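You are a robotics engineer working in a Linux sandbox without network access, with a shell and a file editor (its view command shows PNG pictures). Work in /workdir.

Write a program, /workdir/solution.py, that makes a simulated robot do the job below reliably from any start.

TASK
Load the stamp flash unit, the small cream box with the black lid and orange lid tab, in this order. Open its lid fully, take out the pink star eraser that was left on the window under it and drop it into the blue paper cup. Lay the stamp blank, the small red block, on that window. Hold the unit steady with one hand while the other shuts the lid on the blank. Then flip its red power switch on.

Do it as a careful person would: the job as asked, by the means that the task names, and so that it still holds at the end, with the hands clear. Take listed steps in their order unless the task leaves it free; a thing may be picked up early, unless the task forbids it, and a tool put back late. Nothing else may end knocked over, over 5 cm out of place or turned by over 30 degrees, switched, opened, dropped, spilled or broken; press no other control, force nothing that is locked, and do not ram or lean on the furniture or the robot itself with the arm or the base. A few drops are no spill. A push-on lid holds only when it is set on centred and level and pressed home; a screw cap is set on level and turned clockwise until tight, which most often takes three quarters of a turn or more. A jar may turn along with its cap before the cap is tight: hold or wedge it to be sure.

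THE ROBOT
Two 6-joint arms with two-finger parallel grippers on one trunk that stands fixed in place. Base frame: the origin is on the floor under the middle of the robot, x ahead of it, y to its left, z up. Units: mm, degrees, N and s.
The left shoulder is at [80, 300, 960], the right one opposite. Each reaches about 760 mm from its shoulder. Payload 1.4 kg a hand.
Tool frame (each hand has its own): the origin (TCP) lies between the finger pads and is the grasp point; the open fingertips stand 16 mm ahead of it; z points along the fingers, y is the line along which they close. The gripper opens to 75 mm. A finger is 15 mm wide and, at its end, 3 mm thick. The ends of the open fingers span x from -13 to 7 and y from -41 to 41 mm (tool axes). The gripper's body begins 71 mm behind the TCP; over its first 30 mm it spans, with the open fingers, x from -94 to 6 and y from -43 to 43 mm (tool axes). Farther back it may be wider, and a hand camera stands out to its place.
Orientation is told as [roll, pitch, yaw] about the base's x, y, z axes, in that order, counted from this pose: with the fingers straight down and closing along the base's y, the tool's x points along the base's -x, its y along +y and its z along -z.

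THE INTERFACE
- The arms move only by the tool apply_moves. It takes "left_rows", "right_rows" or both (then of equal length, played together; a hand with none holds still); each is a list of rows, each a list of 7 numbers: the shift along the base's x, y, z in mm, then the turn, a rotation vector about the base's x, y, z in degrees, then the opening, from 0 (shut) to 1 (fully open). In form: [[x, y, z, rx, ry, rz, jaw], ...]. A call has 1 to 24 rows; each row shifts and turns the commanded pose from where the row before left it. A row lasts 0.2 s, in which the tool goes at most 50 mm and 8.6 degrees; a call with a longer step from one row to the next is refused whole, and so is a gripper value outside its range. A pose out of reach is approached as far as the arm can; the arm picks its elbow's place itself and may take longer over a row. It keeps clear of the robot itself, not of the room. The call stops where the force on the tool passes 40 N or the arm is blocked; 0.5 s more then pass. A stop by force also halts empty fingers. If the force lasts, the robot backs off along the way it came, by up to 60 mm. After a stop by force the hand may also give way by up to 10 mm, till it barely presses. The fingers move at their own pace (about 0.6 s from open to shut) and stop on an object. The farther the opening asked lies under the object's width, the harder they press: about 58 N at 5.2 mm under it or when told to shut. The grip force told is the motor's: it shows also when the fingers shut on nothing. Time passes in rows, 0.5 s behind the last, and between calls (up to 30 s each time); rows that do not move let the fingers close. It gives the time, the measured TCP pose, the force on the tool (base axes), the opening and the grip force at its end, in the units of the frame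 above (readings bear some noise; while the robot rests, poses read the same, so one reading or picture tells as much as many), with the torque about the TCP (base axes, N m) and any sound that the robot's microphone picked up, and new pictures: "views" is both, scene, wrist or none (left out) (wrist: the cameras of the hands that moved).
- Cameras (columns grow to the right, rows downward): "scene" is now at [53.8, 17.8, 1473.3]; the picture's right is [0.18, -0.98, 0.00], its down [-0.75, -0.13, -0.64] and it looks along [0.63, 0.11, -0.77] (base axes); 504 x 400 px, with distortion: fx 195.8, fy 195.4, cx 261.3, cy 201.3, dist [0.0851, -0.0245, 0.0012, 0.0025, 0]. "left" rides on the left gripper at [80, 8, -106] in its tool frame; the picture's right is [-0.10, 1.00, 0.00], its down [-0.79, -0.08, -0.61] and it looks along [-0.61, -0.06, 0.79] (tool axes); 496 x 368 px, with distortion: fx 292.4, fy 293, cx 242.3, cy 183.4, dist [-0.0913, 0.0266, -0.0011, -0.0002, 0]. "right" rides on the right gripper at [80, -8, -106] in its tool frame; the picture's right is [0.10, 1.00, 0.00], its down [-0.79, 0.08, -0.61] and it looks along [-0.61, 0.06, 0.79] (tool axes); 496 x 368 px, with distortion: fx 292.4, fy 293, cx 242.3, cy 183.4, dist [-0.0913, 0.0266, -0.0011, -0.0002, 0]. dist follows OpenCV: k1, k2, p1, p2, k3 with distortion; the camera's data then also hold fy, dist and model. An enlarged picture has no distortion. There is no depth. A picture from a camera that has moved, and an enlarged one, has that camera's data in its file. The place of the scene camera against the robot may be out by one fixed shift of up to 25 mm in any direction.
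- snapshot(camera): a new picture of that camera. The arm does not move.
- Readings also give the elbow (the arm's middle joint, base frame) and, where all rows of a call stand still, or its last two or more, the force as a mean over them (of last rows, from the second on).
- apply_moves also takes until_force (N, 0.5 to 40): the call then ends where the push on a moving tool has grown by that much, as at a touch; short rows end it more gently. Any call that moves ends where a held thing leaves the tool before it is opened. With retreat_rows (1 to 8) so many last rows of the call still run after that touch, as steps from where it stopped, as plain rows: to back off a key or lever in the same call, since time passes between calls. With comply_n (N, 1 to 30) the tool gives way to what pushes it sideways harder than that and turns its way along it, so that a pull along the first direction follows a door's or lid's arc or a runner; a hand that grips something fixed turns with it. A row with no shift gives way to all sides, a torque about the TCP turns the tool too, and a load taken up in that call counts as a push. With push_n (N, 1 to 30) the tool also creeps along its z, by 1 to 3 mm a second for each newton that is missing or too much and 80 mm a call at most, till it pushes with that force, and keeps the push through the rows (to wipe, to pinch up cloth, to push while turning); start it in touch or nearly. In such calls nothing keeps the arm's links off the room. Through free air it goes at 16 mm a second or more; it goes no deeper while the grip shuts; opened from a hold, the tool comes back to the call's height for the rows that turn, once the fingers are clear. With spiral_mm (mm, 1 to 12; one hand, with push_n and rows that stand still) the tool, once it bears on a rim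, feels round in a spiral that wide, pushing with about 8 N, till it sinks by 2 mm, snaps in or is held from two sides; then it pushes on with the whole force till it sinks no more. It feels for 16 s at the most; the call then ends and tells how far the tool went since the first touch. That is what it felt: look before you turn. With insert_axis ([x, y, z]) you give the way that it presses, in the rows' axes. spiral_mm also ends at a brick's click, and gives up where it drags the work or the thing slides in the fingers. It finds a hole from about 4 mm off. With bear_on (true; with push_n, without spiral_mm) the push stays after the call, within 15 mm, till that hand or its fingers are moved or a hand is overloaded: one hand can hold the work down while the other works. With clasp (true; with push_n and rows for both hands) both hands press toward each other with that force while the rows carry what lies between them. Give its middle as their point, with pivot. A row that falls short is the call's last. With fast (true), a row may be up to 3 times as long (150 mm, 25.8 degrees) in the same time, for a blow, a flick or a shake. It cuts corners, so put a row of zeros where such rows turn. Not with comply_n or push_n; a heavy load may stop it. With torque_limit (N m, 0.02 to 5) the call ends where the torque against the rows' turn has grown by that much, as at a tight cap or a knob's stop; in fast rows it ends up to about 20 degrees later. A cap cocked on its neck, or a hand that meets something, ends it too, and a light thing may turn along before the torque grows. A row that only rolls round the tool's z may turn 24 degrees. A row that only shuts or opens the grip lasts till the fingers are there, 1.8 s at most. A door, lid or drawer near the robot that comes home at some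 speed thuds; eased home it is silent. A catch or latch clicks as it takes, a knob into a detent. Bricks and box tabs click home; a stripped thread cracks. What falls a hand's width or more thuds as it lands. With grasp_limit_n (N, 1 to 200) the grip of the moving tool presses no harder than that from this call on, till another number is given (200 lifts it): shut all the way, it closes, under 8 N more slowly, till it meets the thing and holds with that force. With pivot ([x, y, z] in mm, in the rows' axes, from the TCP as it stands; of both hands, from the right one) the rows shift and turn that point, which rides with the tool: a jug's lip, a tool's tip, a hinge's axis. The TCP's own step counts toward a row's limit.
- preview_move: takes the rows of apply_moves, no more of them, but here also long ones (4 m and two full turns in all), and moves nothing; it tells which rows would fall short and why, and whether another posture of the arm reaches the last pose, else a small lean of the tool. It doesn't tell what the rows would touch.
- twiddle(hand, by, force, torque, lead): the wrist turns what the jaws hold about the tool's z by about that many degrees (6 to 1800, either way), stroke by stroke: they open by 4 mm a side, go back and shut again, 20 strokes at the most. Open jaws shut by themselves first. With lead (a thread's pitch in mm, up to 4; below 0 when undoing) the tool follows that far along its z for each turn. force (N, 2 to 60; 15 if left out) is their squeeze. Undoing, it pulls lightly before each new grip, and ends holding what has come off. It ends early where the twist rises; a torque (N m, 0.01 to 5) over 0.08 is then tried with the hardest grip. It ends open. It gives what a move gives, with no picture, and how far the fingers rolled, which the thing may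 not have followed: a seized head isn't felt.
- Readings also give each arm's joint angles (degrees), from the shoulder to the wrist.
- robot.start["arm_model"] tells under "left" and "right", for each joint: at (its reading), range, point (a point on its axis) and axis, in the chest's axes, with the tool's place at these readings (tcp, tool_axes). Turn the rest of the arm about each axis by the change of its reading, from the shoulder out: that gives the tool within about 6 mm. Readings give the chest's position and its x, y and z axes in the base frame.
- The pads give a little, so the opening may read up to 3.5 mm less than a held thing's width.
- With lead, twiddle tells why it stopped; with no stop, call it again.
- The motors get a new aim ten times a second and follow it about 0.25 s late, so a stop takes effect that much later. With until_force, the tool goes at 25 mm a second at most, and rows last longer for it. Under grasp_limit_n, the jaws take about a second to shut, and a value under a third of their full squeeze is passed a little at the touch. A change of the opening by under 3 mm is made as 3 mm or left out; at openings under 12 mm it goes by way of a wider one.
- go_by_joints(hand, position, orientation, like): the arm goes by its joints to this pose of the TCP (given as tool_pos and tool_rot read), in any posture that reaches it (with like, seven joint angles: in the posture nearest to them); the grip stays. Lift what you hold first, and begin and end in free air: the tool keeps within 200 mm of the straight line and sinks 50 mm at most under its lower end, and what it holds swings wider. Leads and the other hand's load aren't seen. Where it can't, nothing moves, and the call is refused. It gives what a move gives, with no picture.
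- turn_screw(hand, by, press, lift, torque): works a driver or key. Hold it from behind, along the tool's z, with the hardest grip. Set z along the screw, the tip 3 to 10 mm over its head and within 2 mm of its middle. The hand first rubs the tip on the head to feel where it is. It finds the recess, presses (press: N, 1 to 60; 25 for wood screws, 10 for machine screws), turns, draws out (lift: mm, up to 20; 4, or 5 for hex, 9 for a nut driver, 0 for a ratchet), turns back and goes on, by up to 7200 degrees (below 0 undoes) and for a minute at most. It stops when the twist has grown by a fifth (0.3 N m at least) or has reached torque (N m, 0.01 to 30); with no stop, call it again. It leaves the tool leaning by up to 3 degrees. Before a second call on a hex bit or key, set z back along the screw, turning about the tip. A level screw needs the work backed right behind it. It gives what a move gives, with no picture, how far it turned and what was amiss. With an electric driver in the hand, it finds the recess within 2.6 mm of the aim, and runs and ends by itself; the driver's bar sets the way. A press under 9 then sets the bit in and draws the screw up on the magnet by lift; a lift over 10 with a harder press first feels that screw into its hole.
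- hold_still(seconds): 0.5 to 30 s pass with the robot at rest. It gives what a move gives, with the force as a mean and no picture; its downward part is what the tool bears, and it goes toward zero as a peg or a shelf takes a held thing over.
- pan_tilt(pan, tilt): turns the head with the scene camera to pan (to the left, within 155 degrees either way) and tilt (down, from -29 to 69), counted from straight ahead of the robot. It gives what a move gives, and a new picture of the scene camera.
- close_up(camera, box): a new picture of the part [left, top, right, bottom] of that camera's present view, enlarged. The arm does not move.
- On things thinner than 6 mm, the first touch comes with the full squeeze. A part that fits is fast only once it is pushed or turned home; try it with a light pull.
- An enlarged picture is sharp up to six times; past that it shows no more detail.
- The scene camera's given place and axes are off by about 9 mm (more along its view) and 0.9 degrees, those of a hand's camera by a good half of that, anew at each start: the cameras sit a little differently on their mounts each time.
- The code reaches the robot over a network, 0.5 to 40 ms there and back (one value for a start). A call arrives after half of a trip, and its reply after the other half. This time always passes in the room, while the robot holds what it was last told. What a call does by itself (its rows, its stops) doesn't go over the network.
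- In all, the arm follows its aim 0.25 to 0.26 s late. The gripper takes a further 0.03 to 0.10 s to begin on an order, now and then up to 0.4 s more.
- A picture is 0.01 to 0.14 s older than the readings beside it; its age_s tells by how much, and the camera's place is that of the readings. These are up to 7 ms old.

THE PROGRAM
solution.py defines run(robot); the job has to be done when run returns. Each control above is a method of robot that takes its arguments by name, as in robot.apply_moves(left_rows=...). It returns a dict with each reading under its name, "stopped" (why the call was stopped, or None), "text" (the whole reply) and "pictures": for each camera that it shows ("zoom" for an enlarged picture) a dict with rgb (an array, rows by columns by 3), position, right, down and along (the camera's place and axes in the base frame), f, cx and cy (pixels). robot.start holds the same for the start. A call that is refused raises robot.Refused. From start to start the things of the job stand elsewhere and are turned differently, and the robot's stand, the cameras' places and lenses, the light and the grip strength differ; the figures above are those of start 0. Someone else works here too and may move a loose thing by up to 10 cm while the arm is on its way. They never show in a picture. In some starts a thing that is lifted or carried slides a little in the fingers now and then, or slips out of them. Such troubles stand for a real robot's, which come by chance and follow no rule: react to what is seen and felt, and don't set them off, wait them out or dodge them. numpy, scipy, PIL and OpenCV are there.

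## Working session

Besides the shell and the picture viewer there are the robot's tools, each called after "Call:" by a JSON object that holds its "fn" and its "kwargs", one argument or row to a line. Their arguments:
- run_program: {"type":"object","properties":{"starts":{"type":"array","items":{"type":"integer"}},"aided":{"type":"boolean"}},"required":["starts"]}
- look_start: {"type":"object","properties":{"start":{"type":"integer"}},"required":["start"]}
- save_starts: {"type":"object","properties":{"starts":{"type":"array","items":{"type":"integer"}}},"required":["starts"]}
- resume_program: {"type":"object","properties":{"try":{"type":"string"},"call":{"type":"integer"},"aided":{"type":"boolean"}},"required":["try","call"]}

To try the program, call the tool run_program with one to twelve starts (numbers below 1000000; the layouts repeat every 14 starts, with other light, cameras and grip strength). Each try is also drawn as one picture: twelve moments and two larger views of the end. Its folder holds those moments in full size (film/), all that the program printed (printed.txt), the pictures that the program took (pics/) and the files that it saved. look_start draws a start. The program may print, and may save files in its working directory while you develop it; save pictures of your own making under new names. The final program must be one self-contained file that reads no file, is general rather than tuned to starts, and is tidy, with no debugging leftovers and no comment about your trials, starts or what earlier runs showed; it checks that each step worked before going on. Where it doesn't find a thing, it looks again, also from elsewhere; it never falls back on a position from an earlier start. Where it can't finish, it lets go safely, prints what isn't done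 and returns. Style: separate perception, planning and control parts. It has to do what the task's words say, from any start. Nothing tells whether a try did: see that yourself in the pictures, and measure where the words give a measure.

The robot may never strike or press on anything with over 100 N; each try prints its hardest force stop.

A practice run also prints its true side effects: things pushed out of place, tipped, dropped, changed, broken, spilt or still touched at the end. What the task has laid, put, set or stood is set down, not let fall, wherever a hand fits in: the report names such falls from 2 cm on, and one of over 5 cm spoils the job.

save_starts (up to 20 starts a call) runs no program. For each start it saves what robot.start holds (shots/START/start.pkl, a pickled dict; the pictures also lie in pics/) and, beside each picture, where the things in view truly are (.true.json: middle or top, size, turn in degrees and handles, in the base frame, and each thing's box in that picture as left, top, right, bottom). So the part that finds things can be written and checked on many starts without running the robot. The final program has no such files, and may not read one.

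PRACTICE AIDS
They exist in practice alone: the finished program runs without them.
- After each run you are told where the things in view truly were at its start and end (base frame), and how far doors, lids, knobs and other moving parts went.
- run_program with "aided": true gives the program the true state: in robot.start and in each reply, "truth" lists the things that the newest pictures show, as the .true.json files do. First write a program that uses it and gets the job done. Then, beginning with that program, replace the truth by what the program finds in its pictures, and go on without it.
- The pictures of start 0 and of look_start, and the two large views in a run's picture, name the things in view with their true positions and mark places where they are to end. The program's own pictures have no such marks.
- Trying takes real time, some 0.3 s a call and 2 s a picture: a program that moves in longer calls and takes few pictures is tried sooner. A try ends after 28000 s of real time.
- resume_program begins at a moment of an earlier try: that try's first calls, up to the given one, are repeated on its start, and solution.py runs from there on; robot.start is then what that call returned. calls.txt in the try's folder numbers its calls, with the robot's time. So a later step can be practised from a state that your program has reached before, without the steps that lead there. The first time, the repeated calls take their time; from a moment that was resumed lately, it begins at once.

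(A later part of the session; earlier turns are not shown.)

View /workdir/runs/003_start0/film.png

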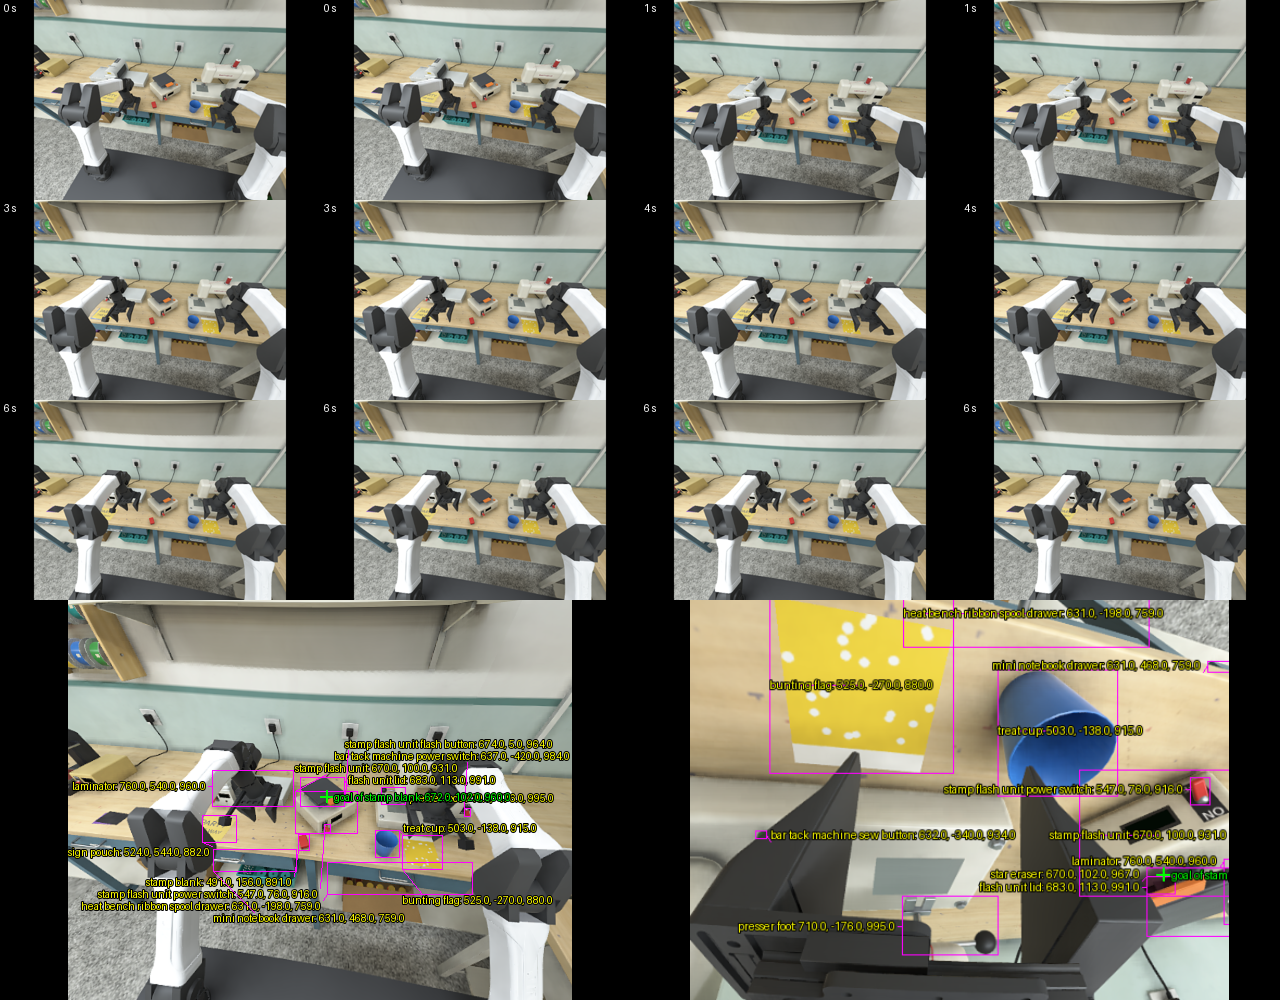

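View /workdir/runs/003_start0/pics/002_zoom.png

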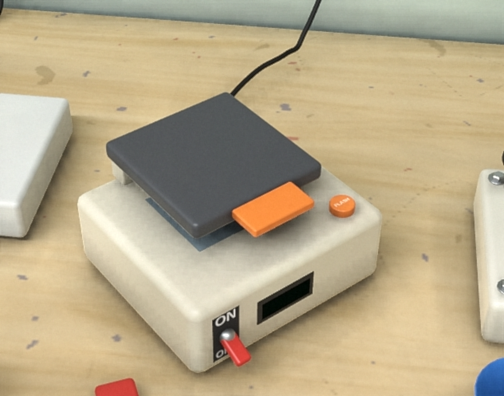

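View /workdir/runs/003_start0/pics/003_zoom.png

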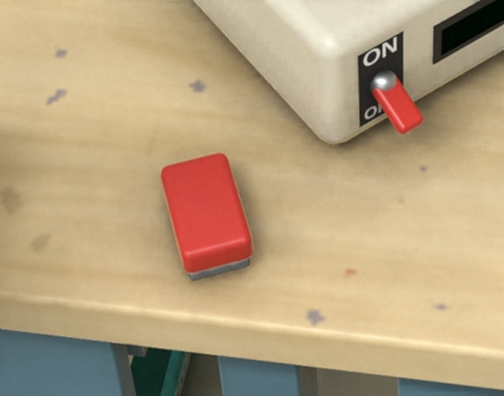

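View /workdir/runs/003_start0/pics/006_left.png

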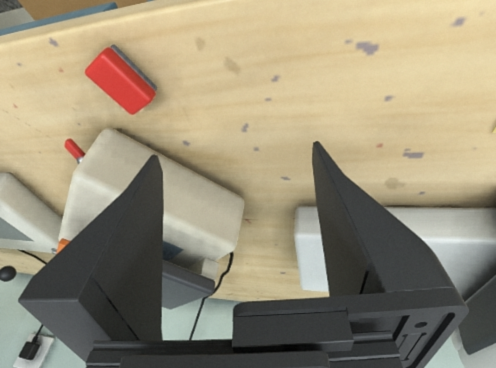

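View /workdir/runs/003_start0/pics/006_right.png

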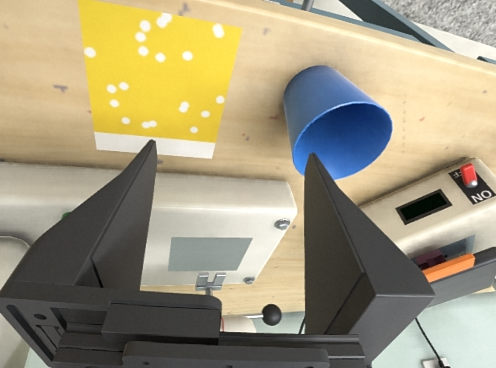

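```bash
mkdir -p /workdir/dev; cd /workdir/dev; cat > kin.py <<'EOF'
import numpy as np
from scipy.spatial.transform import Rotation as Rot
DOWN=np.diag([-1.,1.,-1.])
def rot(v): return Rot.from_rotvec(v).as_matrix()
def rpy_to_R(rpy): return Rot.from_euler('xyz',rpy,degrees=True).as_matrix()@DOWN
def R_to_rpy(R): return Rot.from_matrix(R@DOWN).as_euler('xyz',degrees=True)
def axis_rot(a,t):
    x,y,z=a; K=np.array([[0,-z,y],[z,0,-x],[-y,x,0]])
    return np.eye(3)+np.sin(t)*K+(1-np.cos(t))*K@K
class Arm:
    def __init__(s,start,side):
        m=start['arm_model'][side]; idx=[0,1,3,4,5,6]
        s.q0=np.array(m['at'])[idx]; s.rng=np.array(m['range'])[idx]
        c=np.array(start['chest position'])
        s.pt=np.array(m['point'])[idx]+c; s.ax=np.array(m['axis'])[idx]; s.ax/=np.linalg.norm(s.ax,axis=1)[:,None]
        s.tcp=np.array(m['tcp'])+c; s.R0=Rot.from_matrix(np.array(m['tool_axes']).T).as_matrix()
    def fk(s,q,full=False):
        R=np.eye(3); t=np.zeros(3); P=[];A=[]
        for i in range(6):
            P.append(R@s.pt[i]+t); A.append(R@s.ax[i])
            Ri=axis_rot(s.ax[i],np.radians(q[i]-s.q0[i]))
            t=t+R@(s.pt[i]-Ri@s.pt[i]); R=R@Ri
        p=R@s.tcp+t
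        if full: return p,R@s.R0,np.array(P),np.array(A)
        return p,R@s.R0
    def ik(s,p,R,q=None,margin=0):
        q=np.array(s.q0 if q is None else q,float)
        for it in range(60):
            pp,RR,P,A=s.fk(q,True)
            e=np.r_[p-pp,200*Rot.from_matrix(R@RR.T).as_rotvec()]
            if np.abs(e).max()<0.05: break
            J=np.r_[np.cross(A,pp-P).T,200*A.T]
            dq=np.degrees(np.linalg.solve(J.T@J+25*np.eye(6),J.T@e))
            dq*=min(1,15/np.abs(dq).max())
            q=np.clip(q+dq,s.rng[:,0]+margin,s.rng[:,1]-margin)
        return q,np.linalg.norm(e)
def tool_R(az,tilt,roll=0):
    return axis_rot((0,0,1),np.radians(az))@axis_rot((0,1,0),-np.radians(tilt))@DOWN@axis_rot((0,0,1),np.radians(roll))
EOF
python3 -c "
from kin import *
import pickle,json
s=pickle.load(open('../shots/0/start.pkl','rb'))
A={k:Arm(s,k) for k in ('left','right')}
p,R=A['left'].fk([0.1, 40.3, 42.0, 88.1, 81.8, -8.3]); print(p,R_to_rpy(R))
p,R=A['right'].fk([5.9, 38.2, 45.6, 84.1, 81.0, -0.2]); print(p,R_to_rpy(R))
def rng(side,p,daz=0):
    a=A[side]; az=np.degrees(np.arctan2(p[1]-a.pt[0][1],p[0]-60))
    ok=[t for t in range(0,100,2) if a.ik(np.array(p,float),tool_R(az+daz,t),[0,60,50,20,90,0])[1]<0.5]
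    return (min(ok),max(ok)) if ok else None
for i in range(14):
    T={t['name']:t for t in json.load(open(f'../shots/{i}/pics/000_scene.true.json'))['things']}
    U=T['stamp flash unit']['centre'];B=T['stamp blank'];C=T['treat cup']['centre']
    print(i,U[:2],'win',[rng(k,[U[0]+2,U[1]+2,972]) for k in A],'cup',[rng(k,[C[0],C[1],975]) for k in A],'blank',B['centre'][:2],B['yaw'],[rng(k,[*B['centre'][:2],895]) for k in A])
"
```

```text
[ 482.36827137  281.91652011 1010.15401259] [ -6.72470809 -10.68311677  -8.46154482]
[ 482.22808047 -230.24686751 1011.41988493] [  8.96038032 -12.13355732   6.09316153]
0 [670.0, 100.0] win [(48, 98), (72, 98)] cup [(44, 98), (14, 98)] blank [491.0, 156.0] -154.0 [(0, 88), (38, 98)]
1 [670.0, -100.0] win [(72, 98), (50, 98)] cup [None, (22, 98)] blank [581.0, 103.0] 90.0 [(24, 96), (46, 98)]
2 [620.0, -50.0] win [(52, 98), (44, 98)] cup [(70, 98), (4, 96)] blank [477.0, 172.0] -12.0 [(0, 86), (40, 98)]
3 [720.0, 50.0] win [(64, 98), (78, 98)] cup [(64, 98), (32, 98)] blank [631.0, 254.0] 91.0 [(26, 98), None]
4 [720.0, 50.0] win [(64, 98), (78, 98)] cup [(68, 98), (22, 98)] blank [595.0, 232.0] -72.0 [(20, 94), (76, 98)]
5 [620.0, -100.0] win [(60, 98), (40, 98)] cup [(90, 98), (4, 96)] blank [479.0, 183.0] 119.0 [(0, 86), (42, 98)]
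6 [670.0, -100.0] win [(72, 98), (50, 98)] cup [None, (10, 98)] blank [534.0, 76.0] -30.0 [(16, 94), (34, 98)]
7 [670.0, -50.0] win [(64, 98), (54, 98)] cup [(80, 98), (20, 98)] blank [598.0, 137.0] -36.0 [(24, 98), (54, 98)]
8 [720.0, 50.0] win [(64, 98), (78, 98)] cup [(62, 98), (28, 98)] blank [540.0, 217.0] -143.0 [(8, 90), (58, 98)]
9 [620.0, 50.0] win [(42, 98), (54, 98)] cup [(54, 98), (10, 98)] blank [435.0, 272.0] 107.0 [(0, 84), (52, 98)]
10 [620.0, -50.0] win [(52, 98), (44, 98)] cup [(56, 98), (4, 96)] blank [444.0, 141.0] 136.0 [(0, 86), (30, 98)]
11 [670.0, -50.0] win [(64, 98), (54, 98)] cup [(70, 98), (16, 98)] blank [579.0, 131.0] -49.0 [(20, 96), (50, 98)]
12 [670.0, -100.0] win [(72, 98), (50, 98)] cup [(66, 98), (4, 96)] blank [573.0, 177.0] -47.0 [(16, 94), (56, 98)]
13 [620.0, 50.0] win [(42, 98), (54, 98)] cup [(52, 98), (12, 98)] blank [492.0, 313.0] 101.0 [(0, 86), (74, 98)]
```

```bash
cd /workdir/dev; cat > base.py <<'EOF'
import pickle
def proj(p,X):
    d=np.array(X,float)-p['position']
    x,y,z=d@p['right'],d@p['down'],d@p['along']
    x/=z;y/=z
    if 'dist' in p:
        k1,k2,p1,p2,k3=p['dist']; r2=x*x+y*y; g=1+k1*r2+k2*r2*r2
        x,y=x*g+2*p1*x*y+p2*(r2+2*x*x), y*g+p1*(r2+2*y*y)+2*p2*x*y
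    return p['cx']+p['f']*x, p['cy']+p.get('fy',p['f'])*y
class Dev:
    def __init__(s,robot):
        s.robot=robot; s.r=robot.start; s.log=[('start',robot.start)]
        s.arms={k:Arm(robot.start,k) for k in ('left','right')}
        s.jaw={k:s.r[k+'_finger_gap']/75 for k in s.arms}
        s.T={t['name']:t for t in robot.start.get('truth',[])}
    def keep(s,tag,r):
        s.log.append((tag,r))
        if 'left_tool_pos' in r: s.r=r
        for t in r.get('truth',[]): s.T[t['name']]=t
        return r
    def pose(s,h): return np.array(s.r[h+'_tool_pos']),rpy_to_R(s.r[h+'_tool_rot'])
    def q(s,h): return np.array(s.r[h+'_joint angles'])[[0,1,3,4,5,6]]
    def rows(s,poses,jaw):
        return [[*(b[0]-a[0]),*np.degrees(Rot.from_matrix(b[1]@a[1].T).as_rotvec()),jaw] for a,b in zip(poses,poses[1:])]
    def play(s,h,rows,tag='',**kw):
        rows=[[float(x) for x in r] for r in rows]
        views=kw.pop('views',None)
        for i in range(0,len(rows),24):
            k=dict(kw)
            if views and i+24>=len(rows): k['views']=views
            r=s.keep(tag,s.robot.apply_moves(**{h+'_rows':rows[i:i+24]},**k))
            if r['stopped']: break
        return r
    def report(s,h,tag,p=None,R=None):
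        pp,RR=s.pose(h); r=s.r
        extra=[f'{k}: {v}' for k,v in r.items() if ('reach' in k or 'sound' in k or 'heard' in k)]
        e='' if p is None else f'err {np.round(pp-p,1)} {np.round(np.degrees(Rot.from_matrix(RR@R.T).as_rotvec()),1)}'
        print(f"{len(s.log)-1} {tag} {h} t={r['time']} p={pp} {e} F={r[h+'_ft_force']} gap={r[h+'_finger_gap']} {r['stopped'] or ''} {extra or ''}")
    def joint(s,h,p,R,jaw=None,tag='',**kw):
        a=s.arms[h]; p=np.array(p,float); q0=s.q(h); q1,e=a.ik(p,R,q0)
        if e>1: print('UNREACHABLE',tag,e,q1)
        if jaw is not None: s.jaw[h]=jaw
        n=2
        while True:
            P=[a.fk(q0+(q1-q0)*t) for t in np.linspace(0,1,n+1)]
            rows=np.array(s.rows(P,s.jaw[h]))
            if np.linalg.norm(rows[:,:3],axis=1).max()<30 and np.linalg.norm(rows[:,3:6],axis=1).max()<7: break
            n+=1
        r=s.play(h,rows,tag,**kw); s.report(h,tag,p,R); return r
    def line(s,h,p,R=None,jaw=None,step=20,tag='',**kw):
        p0,R0=s.pose(h); p=np.array(p,float); R=R0 if R is None else R
        if jaw is not None: s.jaw[h]=jaw
        w=np.degrees(Rot.from_matrix(R@R0.T).as_rotvec())
        n=int(max(1,np.ceil(np.linalg.norm(p-p0)/step),np.ceil(np.linalg.norm(w)/6)))
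        r=s.play(h,[[*((p-p0)/n),*(w/n),s.jaw[h]]]*n,tag,**kw); s.report(h,tag,p,R); return r
    def head(s,X):
        r=s.keep('head',s.robot.pan_tilt(pan=float(np.degrees(np.arctan2(X[1],X[0]))),tilt=float(np.degrees(np.arctan2(1485-X[2],np.hypot(X[0],X[1])-60)))))
        s.scene=r['pictures']['scene']; return r
    def zoom(s,X,half=45,tag='zoom'):
        u,v=proj(s.scene,X)
        u=np.clip(u,half,503-half); v=np.clip(v,half*.8,399-half*.8)
        return s.keep(tag,s.robot.close_up(camera='scene',box=[int(u-half),int(v-half*.8),int(u+half),int(v+half*.8)]))
    def snap(s,c,tag='snap'): return s.keep(tag,s.robot.snapshot(camera=c))
    def save(s): pickle.dump(s.log,open('log.pkl','wb'))
    def az(s,h,p): return np.degrees(np.arctan2(p[1]-(300 if h=='left' else -300),p[0]-60))
def run(robot):
    d=Dev(robot)
    try: experiment(d)
    finally: d.save()
EOF
cat > e1.py <<'EOF'
def experiment(d):
    U=np.array(d.T['stamp flash unit']['centre']); U[2]=880
    Ru=axis_rot((0,0,1),np.radians(-45)); W=lambda u,v,z: U+Ru@np.array([u,v,z],float)
    d.head(U+[0,0,80])
    d.zoom(U+[0,0,60],36)
    for h,y in (('left',300),('right',-300)):
        p,R=d.pose(h)
        d.line(h,p+[0,0,90],tag='up')
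        d.joint(h,[420,y,1100],tool_R(0,45),tag='ready')
    for k in range(2):
        d.play('left',[[0,0,0,0,0,0,1]]*2); d.report('left','zero')
    for k in range(4):
        d.play('left',[[0,0,2,0,0,0,1]]); d.report('left','z+2')
    for k in range(4):
        d.play('left',[[0,0,-2,0,0,0,1]]); d.report('left','z-2')
    for k in range(3):
        d.play('left',[[0,2,0,0,0,0,1]]); d.report('left','y+2')
    for k in range(3):
        d.play('left',[[2,0,0,0,0,0,1]]); d.report('left','x+2')
    # side views of the hand
    p=np.array([450,60,1150.])
    d.joint('left',p,tool_R(-80,70),tag='show'); d.zoom(p+[0,90,20],60)
    d.joint('left',p,tool_R(-80,70,70),tag='show'); d.zoom(p+[0,90,20],60)
    d.joint('left',p,tool_R(-80,70,-50),tag='show'); d.zoom(p+[0,90,20],60)
    d.line('left',p,jaw=0,tag='shut');d.play('left',[[0,0,0,0,0,0,0]]*3); d.zoom(p+[0,90,20],60); d.snap('left')
    d.jaw['left']=1
    for (u,v,z,t) in ((-160,-90,150,15),(-140,-60,170,35),(-140,-60,130,55)):
        p=W(u,v,z); d.joint('left',p,tool_R(d.az('left',p),t),tag='look',views='wrist')
    d.zoom(U+[0,0,60],60)
    d.joint('left',[420,300,1100],tool_R(0,45),tag='ready')
    for (u,v,z,t) in ((-20,-240,130,20),(-20,-200,150,40),(-60,-170,90,45)):
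        p=W(u,v,z); d.joint('right',p,tool_R(d.az('right',p),t),tag='look',views='wrist')
    d.zoom(U+[0,0,60],60)
EOF
cat kin.py base.py e1.py > ../solution.py
```

```text
(no output)
```

Call:
{"fn": "run_program", "kwargs": {
  "starts": [0],
  "aided": true
}}

```text
start 0: the program ran to its end; ended at 45 s after 41 calls; force stops 0; side effects: none; picture: runs/004_start0/film.png
truly, at the start (base frame, mm): flash unit lid middle [683.0, 113.0, 991.0], turned to -0.0 degrees (shut 0.0, open 100.0); treat cup middle [503.0, -138.0, 915.0], turned -123.0 degrees; stamp blank middle [491.0, 156.0, 891.0], turned -154.0 degrees; stamp flash unit middle [670.0, 100.0, 931.0], turned -45.0 degrees; stamp flash unit power switch middle [547.0, 76.0, 916.0], turned to -0.0 degrees (shut 0.0, open 48.0); bunting flag middle [525.0, -270.0, 880.0], its own corners [[460.0, -215.0, 880.0], [460.0, -325.0, 880.0], [590.0, -325.0, 880.0], [590.0, -215.0, 880.0]], 100% lying open; sign pouch middle [524.0, 544.0, 882.0], turned -93.0 degrees; heat bench ribbon spool drawer middle [631.0, -198.0, 759.0], slid to 0.0 (shut 0.0, open 315.0); mini notebook drawer middle [631.0, 468.0, 759.0], slid to 0.0 (shut 0.0, open 315.0); presser foot middle [710.0, -176.0, 995.0], slid to 30.0 (shut 0.0, open 30.0); tacker handwheel middle [700.0, -473.0, 1085.0], turned to 0.0 degrees (shut 0.0, open 360.0); thread reel middle [700.0, -340.0, 1154.0], turned -90.0 degrees; stamp flash unit flash button middle [674.0, 5.0, 964.0], slid to -0.0 (shut 0.0, open 3.0); laminator middle [760.0, 540.0, 960.0], turned -90.0 degrees
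truly, at the end (base frame, mm): flash unit lid middle [683.0, 113.0, 991.0], turned to -0.0 degrees (shut 0.0, open 100.0); star eraser middle [670.0, 102.0, 967.0], turned -90.0 degrees; treat cup middle [503.0, -138.0, 915.0], turned -123.0 degrees; stamp blank middle [491.0, 156.0, 891.0], turned -154.0 degrees; flash window top [672.0, 102.0, 960.0], turned -45.0 degrees; stamp flash unit middle [670.0, 100.0, 931.0], turned -45.0 degrees; stamp flash unit power switch middle [547.0, 76.0, 916.0], turned to -0.0 degrees (shut 0.0, open 48.0); stamp flash unit flash button middle [674.0, 5.0, 964.0], slid to -0.0 (shut 0.0, open 3.0); presser foot middle [710.0, -176.0, 995.0], slid to 30.0 (shut 0.0, open 30.0); bunting flag middle [525.0, -270.0, 880.0], its own corners [[460.0, -215.0, 880.0], [460.0, -325.0, 880.0], [590.0, -325.0, 880.0], [590.0, -215.0, 880.0]], 100% lying open; tacker needle bar middle [700.0, -205.0, 1026.0], slid to -0.0 (shut 0.0, open 40.0); heat bench ribbon spool drawer middle [631.0, -198.0, 759.0], slid to 0.0 (shut 0.0, open 315.0); sign pouch middle [524.0, 544.0, 882.0], turned -93.0 degrees; sign pouch middle [520.0, 550.0, 881.0], turned -91.0 degrees; bar tack machine sew button middle [632.0, -340.0, 934.0], slid to -0.0 (shut 0.0, open 3.0); laminator power switch middle [630.0, 575.0, 934.0], turned to -0.0 degrees (shut 0.0, open 48.0)
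truly, parts that move: flash unit lid turns from 0 (shut) to 100 (open) degrees: -0 at the start, -0 to -0 on the way, -0 at the end; stamp flash unit power switch turns from 0 (shut) to 48 (open) degrees: -0 at the start, -0 to -0 on the way, -0 at the end; heat bench ribbon spool drawer slides from 0 (shut) to 315 (open) mm: 0 at the start, 0 to 0 on the way, 0 at the end; mini notebook drawer slides from 0 (shut) to 315 (open) mm: 0 at the start, 0 to 0 on the way, 0 at the end; presser foot slides from 0 (shut) to 30 (open) mm: 30 at the start, 30 to 30 on the way, 30 at the end; tacker handwheel turns from 0 (shut) to 360 (open) degrees: 0 at the start, 0 to 0 on the way, 0 at the end; stamp flash unit flash button slides from 0 (shut) to 3 (open) mm: -0 at the start, -0 to -0 on the way, -0 at the end; bar tack machine sew button slides from 0 (shut) to 3 (open) mm: -0 at the start, -0 to -0 on the way, -0 at the end
.2, -1.8] gap=75.0  
10 z+2 left t=11.7 p=[ 421.5  299.9 1107.4]  F=[-2.3, 0.4, -4.1] gap=75.0  
11 z+2 left t=12.4 p=[ 421.1  300.4 1110.6]  F=[-2.8, -0.2, -3.6] gap=75.0  
12 z+2 left t=13.1 p=[ 420.8  300.  1113. ]  F=[-2.4, -0.1, -3.4] gap=75.0  
13 z-2 left t=13.9 p=[ 420.8  299.6 1113. ]  F=[1.3, 0.9, 2.7] gap=75.0  
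14 z-2 left t=14.6 p=[ 420.7  299.6 1112.5]  F=[3.4, 1.3, 4.7] gap=75.0  
15 z-2 left t=15.3 p=[ 420.9  300.2 1109.4]  F=[1.9, 0.0, 2.4] gap=75.0  
16 z-2 left t=16.1 p=[ 421.1  299.8 1106.5]  F=[2.7, -0.5, 3.8] gap=75.0  
17 y+2 left t=16.8 p=[ 421.   301.2 1106.6]  F=[3.2, -1.1, 3.1] gap=75.0  
18 y+2 left t=17.5 p=[ 420.8  303.4 1106.4]  F=[3.0, -1.5, 4.3] gap=75.0  
19 y+2 left t=18.3 p=[ 420.8  305.  1106.2]  F=[1.6, -0.8, 2.9] gap=75.0  
20 x+2 left t=19.0 p=[ 421.2  305.  1106.4]  F=[0.5, -1.0, 1.3] gap=75.0  
21 x+2 left t=19.7 p=[ 421.9  305.4 1105.7]  F=[-1.9, -1.6, -2.0] gap=75.0  
22 x+2 left t=20.5 p=[ 423.3  305.4 1103.6]  F=[-2.9, 0.5, -2.8] gap=75.0  
23 show left t=23.6 p=[ 452.8   63.  1152. ] err [2.8 3.  2. ] [-0.5  0.5  0.5] F=[-3.4, 0.9, -2.3] gap=75.0  
25 show left t=26.5 p=[ 452.3   57.8 1147.3] err [ 2.3 -2.2 -2.7] [ 0.4  0.6 -0.6] F=[0.5, 1.0, -0.2] gap=75.0  
27 show left t=30.7 p=[ 448.    58.4 1153.3] err [-2.  -1.6  3.3] [ 0.6 -1.4 -0.5] F=[-5.8, -0.5, -4.9] gap=75.0  
29 shut left t=31.9 p=[ 449.    59.6 1152.3] err [-1.  -0.4  2.3] [0.1 0.1 0.2] F=[-1.6, -0.7, 0.2] gap=0.0  
UNREACHABLE look 66.29165981223773 [1.91640876e+01 4.80236659e+01 2.32996971e+01 8.64279277e+01
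 9.00021767e+01 7.55539401e-03]
33 look left t=35.7 p=[ 511.9  144.6 1028.7] err [18.7 -4.9 -1.3] [-2.8 -5.3  0.4] F=[1.4, 0.4, 0.7] gap=74.9  
34 look left t=36.8 p=[ 533.4  152.4 1054.4] err [ 4.8 -4.2  4.4] [-0.6 -2.1 -0.2] F=[-0.4, -0.4, -1.8] gap=74.9  
35 look left t=38.0 p=[ 526.9  158.8 1000.4] err [-1.7  2.2 -9.6] [1.  1.8 0.4] F=[5.3, -2.9, -0.3] gap=74.9  
37 ready left t=40.0 p=[ 423.5  301.  1103.4] err [3.5 1.  3.4] [-0.1 -0.9  0.2] F=[1.1, -1.7, -2.1] gap=74.9  
UNREACHABLE look 18.466995056734103 [ 2.98210387e+01  5.16649218e+01  2.23301937e+01  8.56736509e+01
  8.99945361e+01 -2.46458074e-02]
38 look right t=42.7 p=[ 490.2  -54.8 1013.5] err [4.  0.8 3.5] [ 1.5 -2.6 -0.3] F=[-8.6, -5.0, -5.5] gap=75.0  
39 look right t=43.9 p=[ 508.6  -32.4 1021.4] err [-5.8 -5.1 -8.6] [-1.9  2.9 -0.1] F=[10.0, 5.0, 3.7] gap=75.0  
40 look right t=45.0 p=[508.3  22.4 967.3] err [ 0.9  0.2 -2.7] [ 0.1 -0.3 -0.1] F=[8.8, 5.7, 1.2] gap=75.0
```

```bash
cd /workdir; head -10 runs/004_start0/printed.txt; ls runs/004_start0 runs/004_start0/pics | grep -v json; cat > dev/mont.py <<'EOF'
import sys
from PIL import Image, ImageDraw
def mont(files,out='/tmp/m.png',cols=3,scale=1.0):
    ims=[Image.open(f).convert('RGB') for f in files]
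    w=int(max(i.size[0] for i in ims)*scale);h=int(max(i.size[1] for i in ims)*scale)
    W=Image.new('RGB',(w*min(cols,len(ims)),h*((len(ims)+cols-1)//cols)))
    for j,(im,f) in enumerate(zip(ims,files)):
        im=im.resize((int(im.size[0]*scale),int(im.size[1]*scale)),Image.LANCZOS)
        ImageDraw.Draw(im).text((2,2),f.split('/')[-1][:-4],fill=(255,0,255))
        W.paste(im,(w*(j%cols),h*(j//cols)))
    W.save(out)
if __name__=='__main__':
    mont(sys.argv[4:],sys.argv[1],int(sys.argv[2]),float(sys.argv[3]))
EOF
python3 dev/mont.py /tmp/a.png 3 1 $(ls runs/004_start0/pics/*zoom.png | tail -6); python3 dev/mont.py /tmp/b.png 4 0.85 $(ls runs/004_start0/pics/*{left,right}.png | grep -v 000_)
```

```text
3 up left t=2.7 p=[395.2 302.6 968.9] err [-1.1 -0.3 -6.4] [-0.  1.  0.] F=[0.0, -0.1, -3.3] gap=75.0  
4 ready left t=4.9 p=[ 420.9  299.9 1106.2] err [ 0.9 -0.1  6.2] [ 0.2 -0.7 -0.1] F=[3.9, 0.9, 4.7] gap=75.0  
5 up right t=6.4 p=[ 397.7 -298.9  968.2] err [-1.2 -0.2 -6.2] [-0.   0.8 -0. ] F=[-1.0, -1.0, -2.0] gap=75.0  
6 ready right t=8.3 p=[ 421.  -299.7 1104.9] err [1.  0.3 4.9] [ 0.  -0.3  0.2] F=[4.8, 0.5, 4.2] gap=75.0  
7 zero left t=9.3 p=[ 421.1  300.2 1105.3]  F=[2.5, 0.7, 2.3] gap=75.0  
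8 zero left t=10.2 p=[ 421.   300.2 1105.3]  F=[2.1, 0.4, 2.5] gap=75.0  
9 z+2 left t=10.9 p=[ 421.1  300.1 1105.4]  F=[-0.9, -0.2, -1.8] gap=75.0  
10 z+2 left t=11.7 p=[ 421.5  299.9 1107.4]  F=[-2.3, 0.4, -4.1] gap=75.0  
11 z+2 left t=12.4 p=[ 421.1  300.4 1110.6]  F=[-2.8, -0.2, -3.6] gap=75.0  
12 z+2 left t=13.1 p=[ 420.8  300.  1113. ]  F=[-2.4, -0.1, -3.4] gap=75.0  
runs/004_start0:
calls.txt
film
film.png
log.pkl
pics
printed.txt
solution.py

runs/004_start0/pics:
000_left.png
000_right.png
000_scene.png
001_scene.png
002_zoom.png
028_zoom.png
030_zoom.png
033_zoom.png
036_zoom.png
037_left.png
038_left.png
040_left.png
041_left.png
042_zoom.png
044_right.png
046_right.png
047_right.png
048_zoom.png
```

View /tmp/a.png

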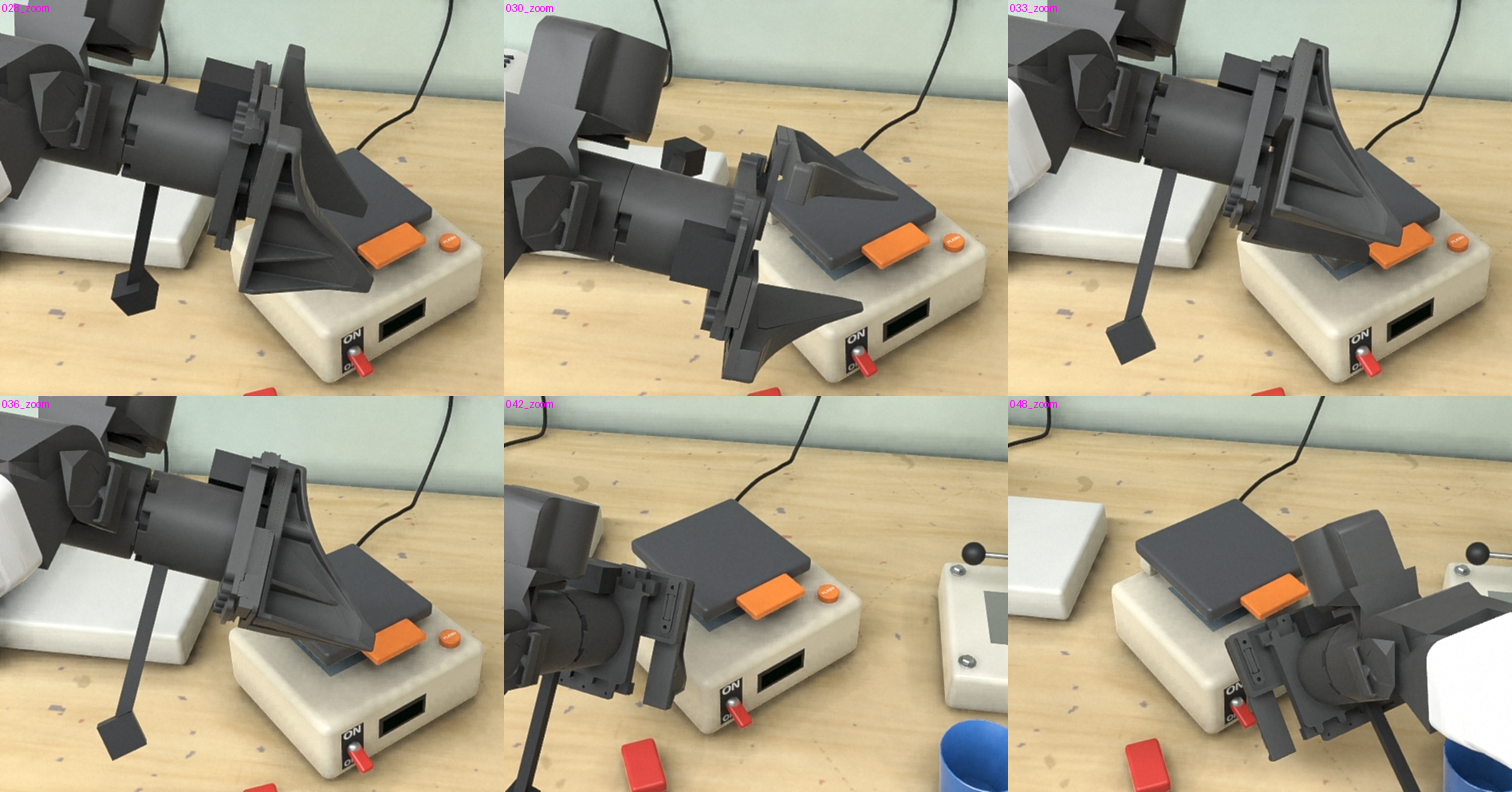

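View /tmp/b.png

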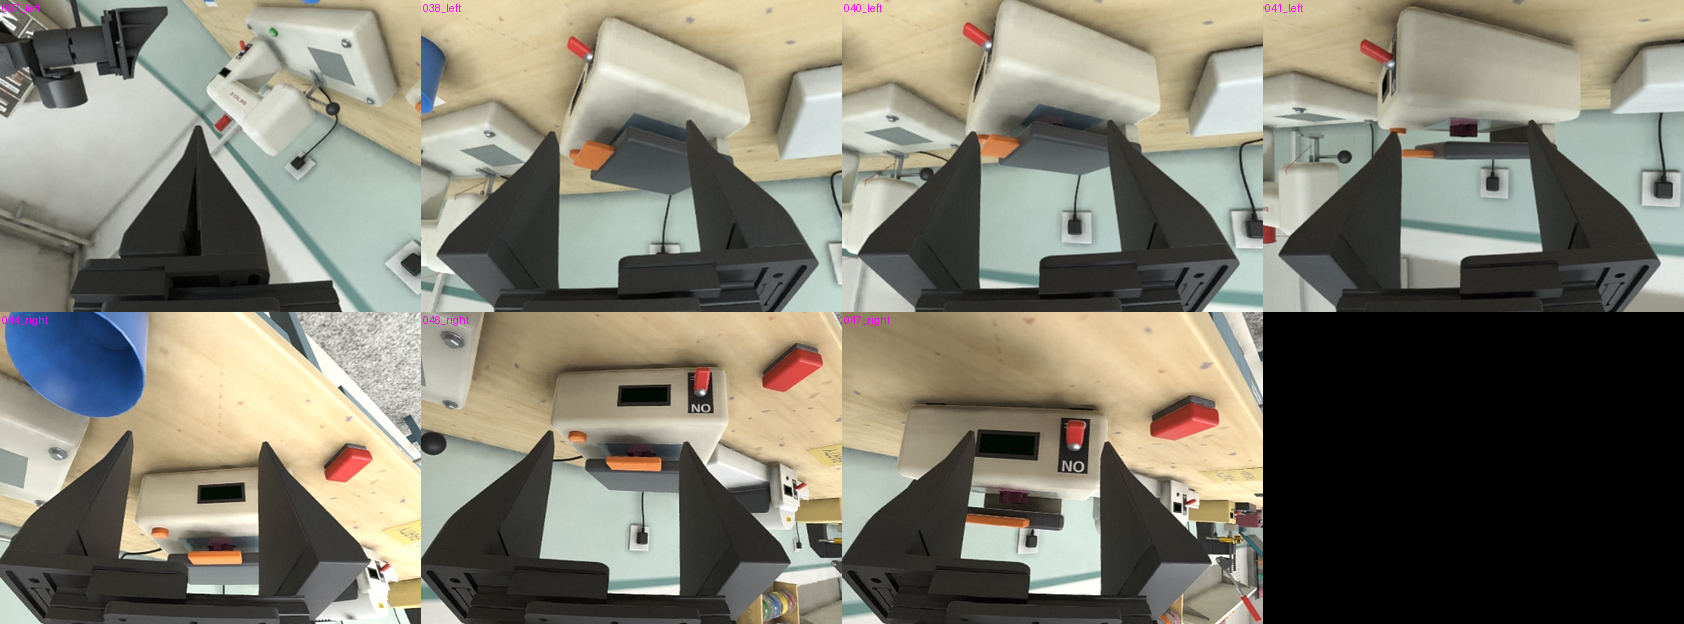

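```bash
cd /workdir; python3 -c "
from PIL import Image
im=Image.open('runs/004_start0/pics/002_zoom.png'); print(im.size)
im.resize((im.size[0]*3,im.size[1]*3),Image.BICUBIC).save('/tmp/a.png')
im=Image.open('runs/004_start0/pics/047_right.png').crop((50,90,330,270)).rotate(180); a=im.resize((280*5,180*5),Image.BICUBIC); a.save('/tmp/b.png')
im=Image.open('runs/004_start0/pics/041_left.png').crop((100,0,400,200)).rotate(180); a=im.resize((300*5,200*5),Image.BICUBIC); a.save('/tmp/c.png')
"; cat runs/004_start0/pics/002_zoom.json
```

```text
(504, 396)
{"position": [66.2, 16.8, 1491.1], "right": [0.1482, -0.989, 0.0], "down": [-0.6417, -0.0962, -0.7609], "along": [0.7525, 0.1127, -0.6489], "f": 1359.5, "cx": 240.5, "cy": 161.9, "age_s": 0.017}
```

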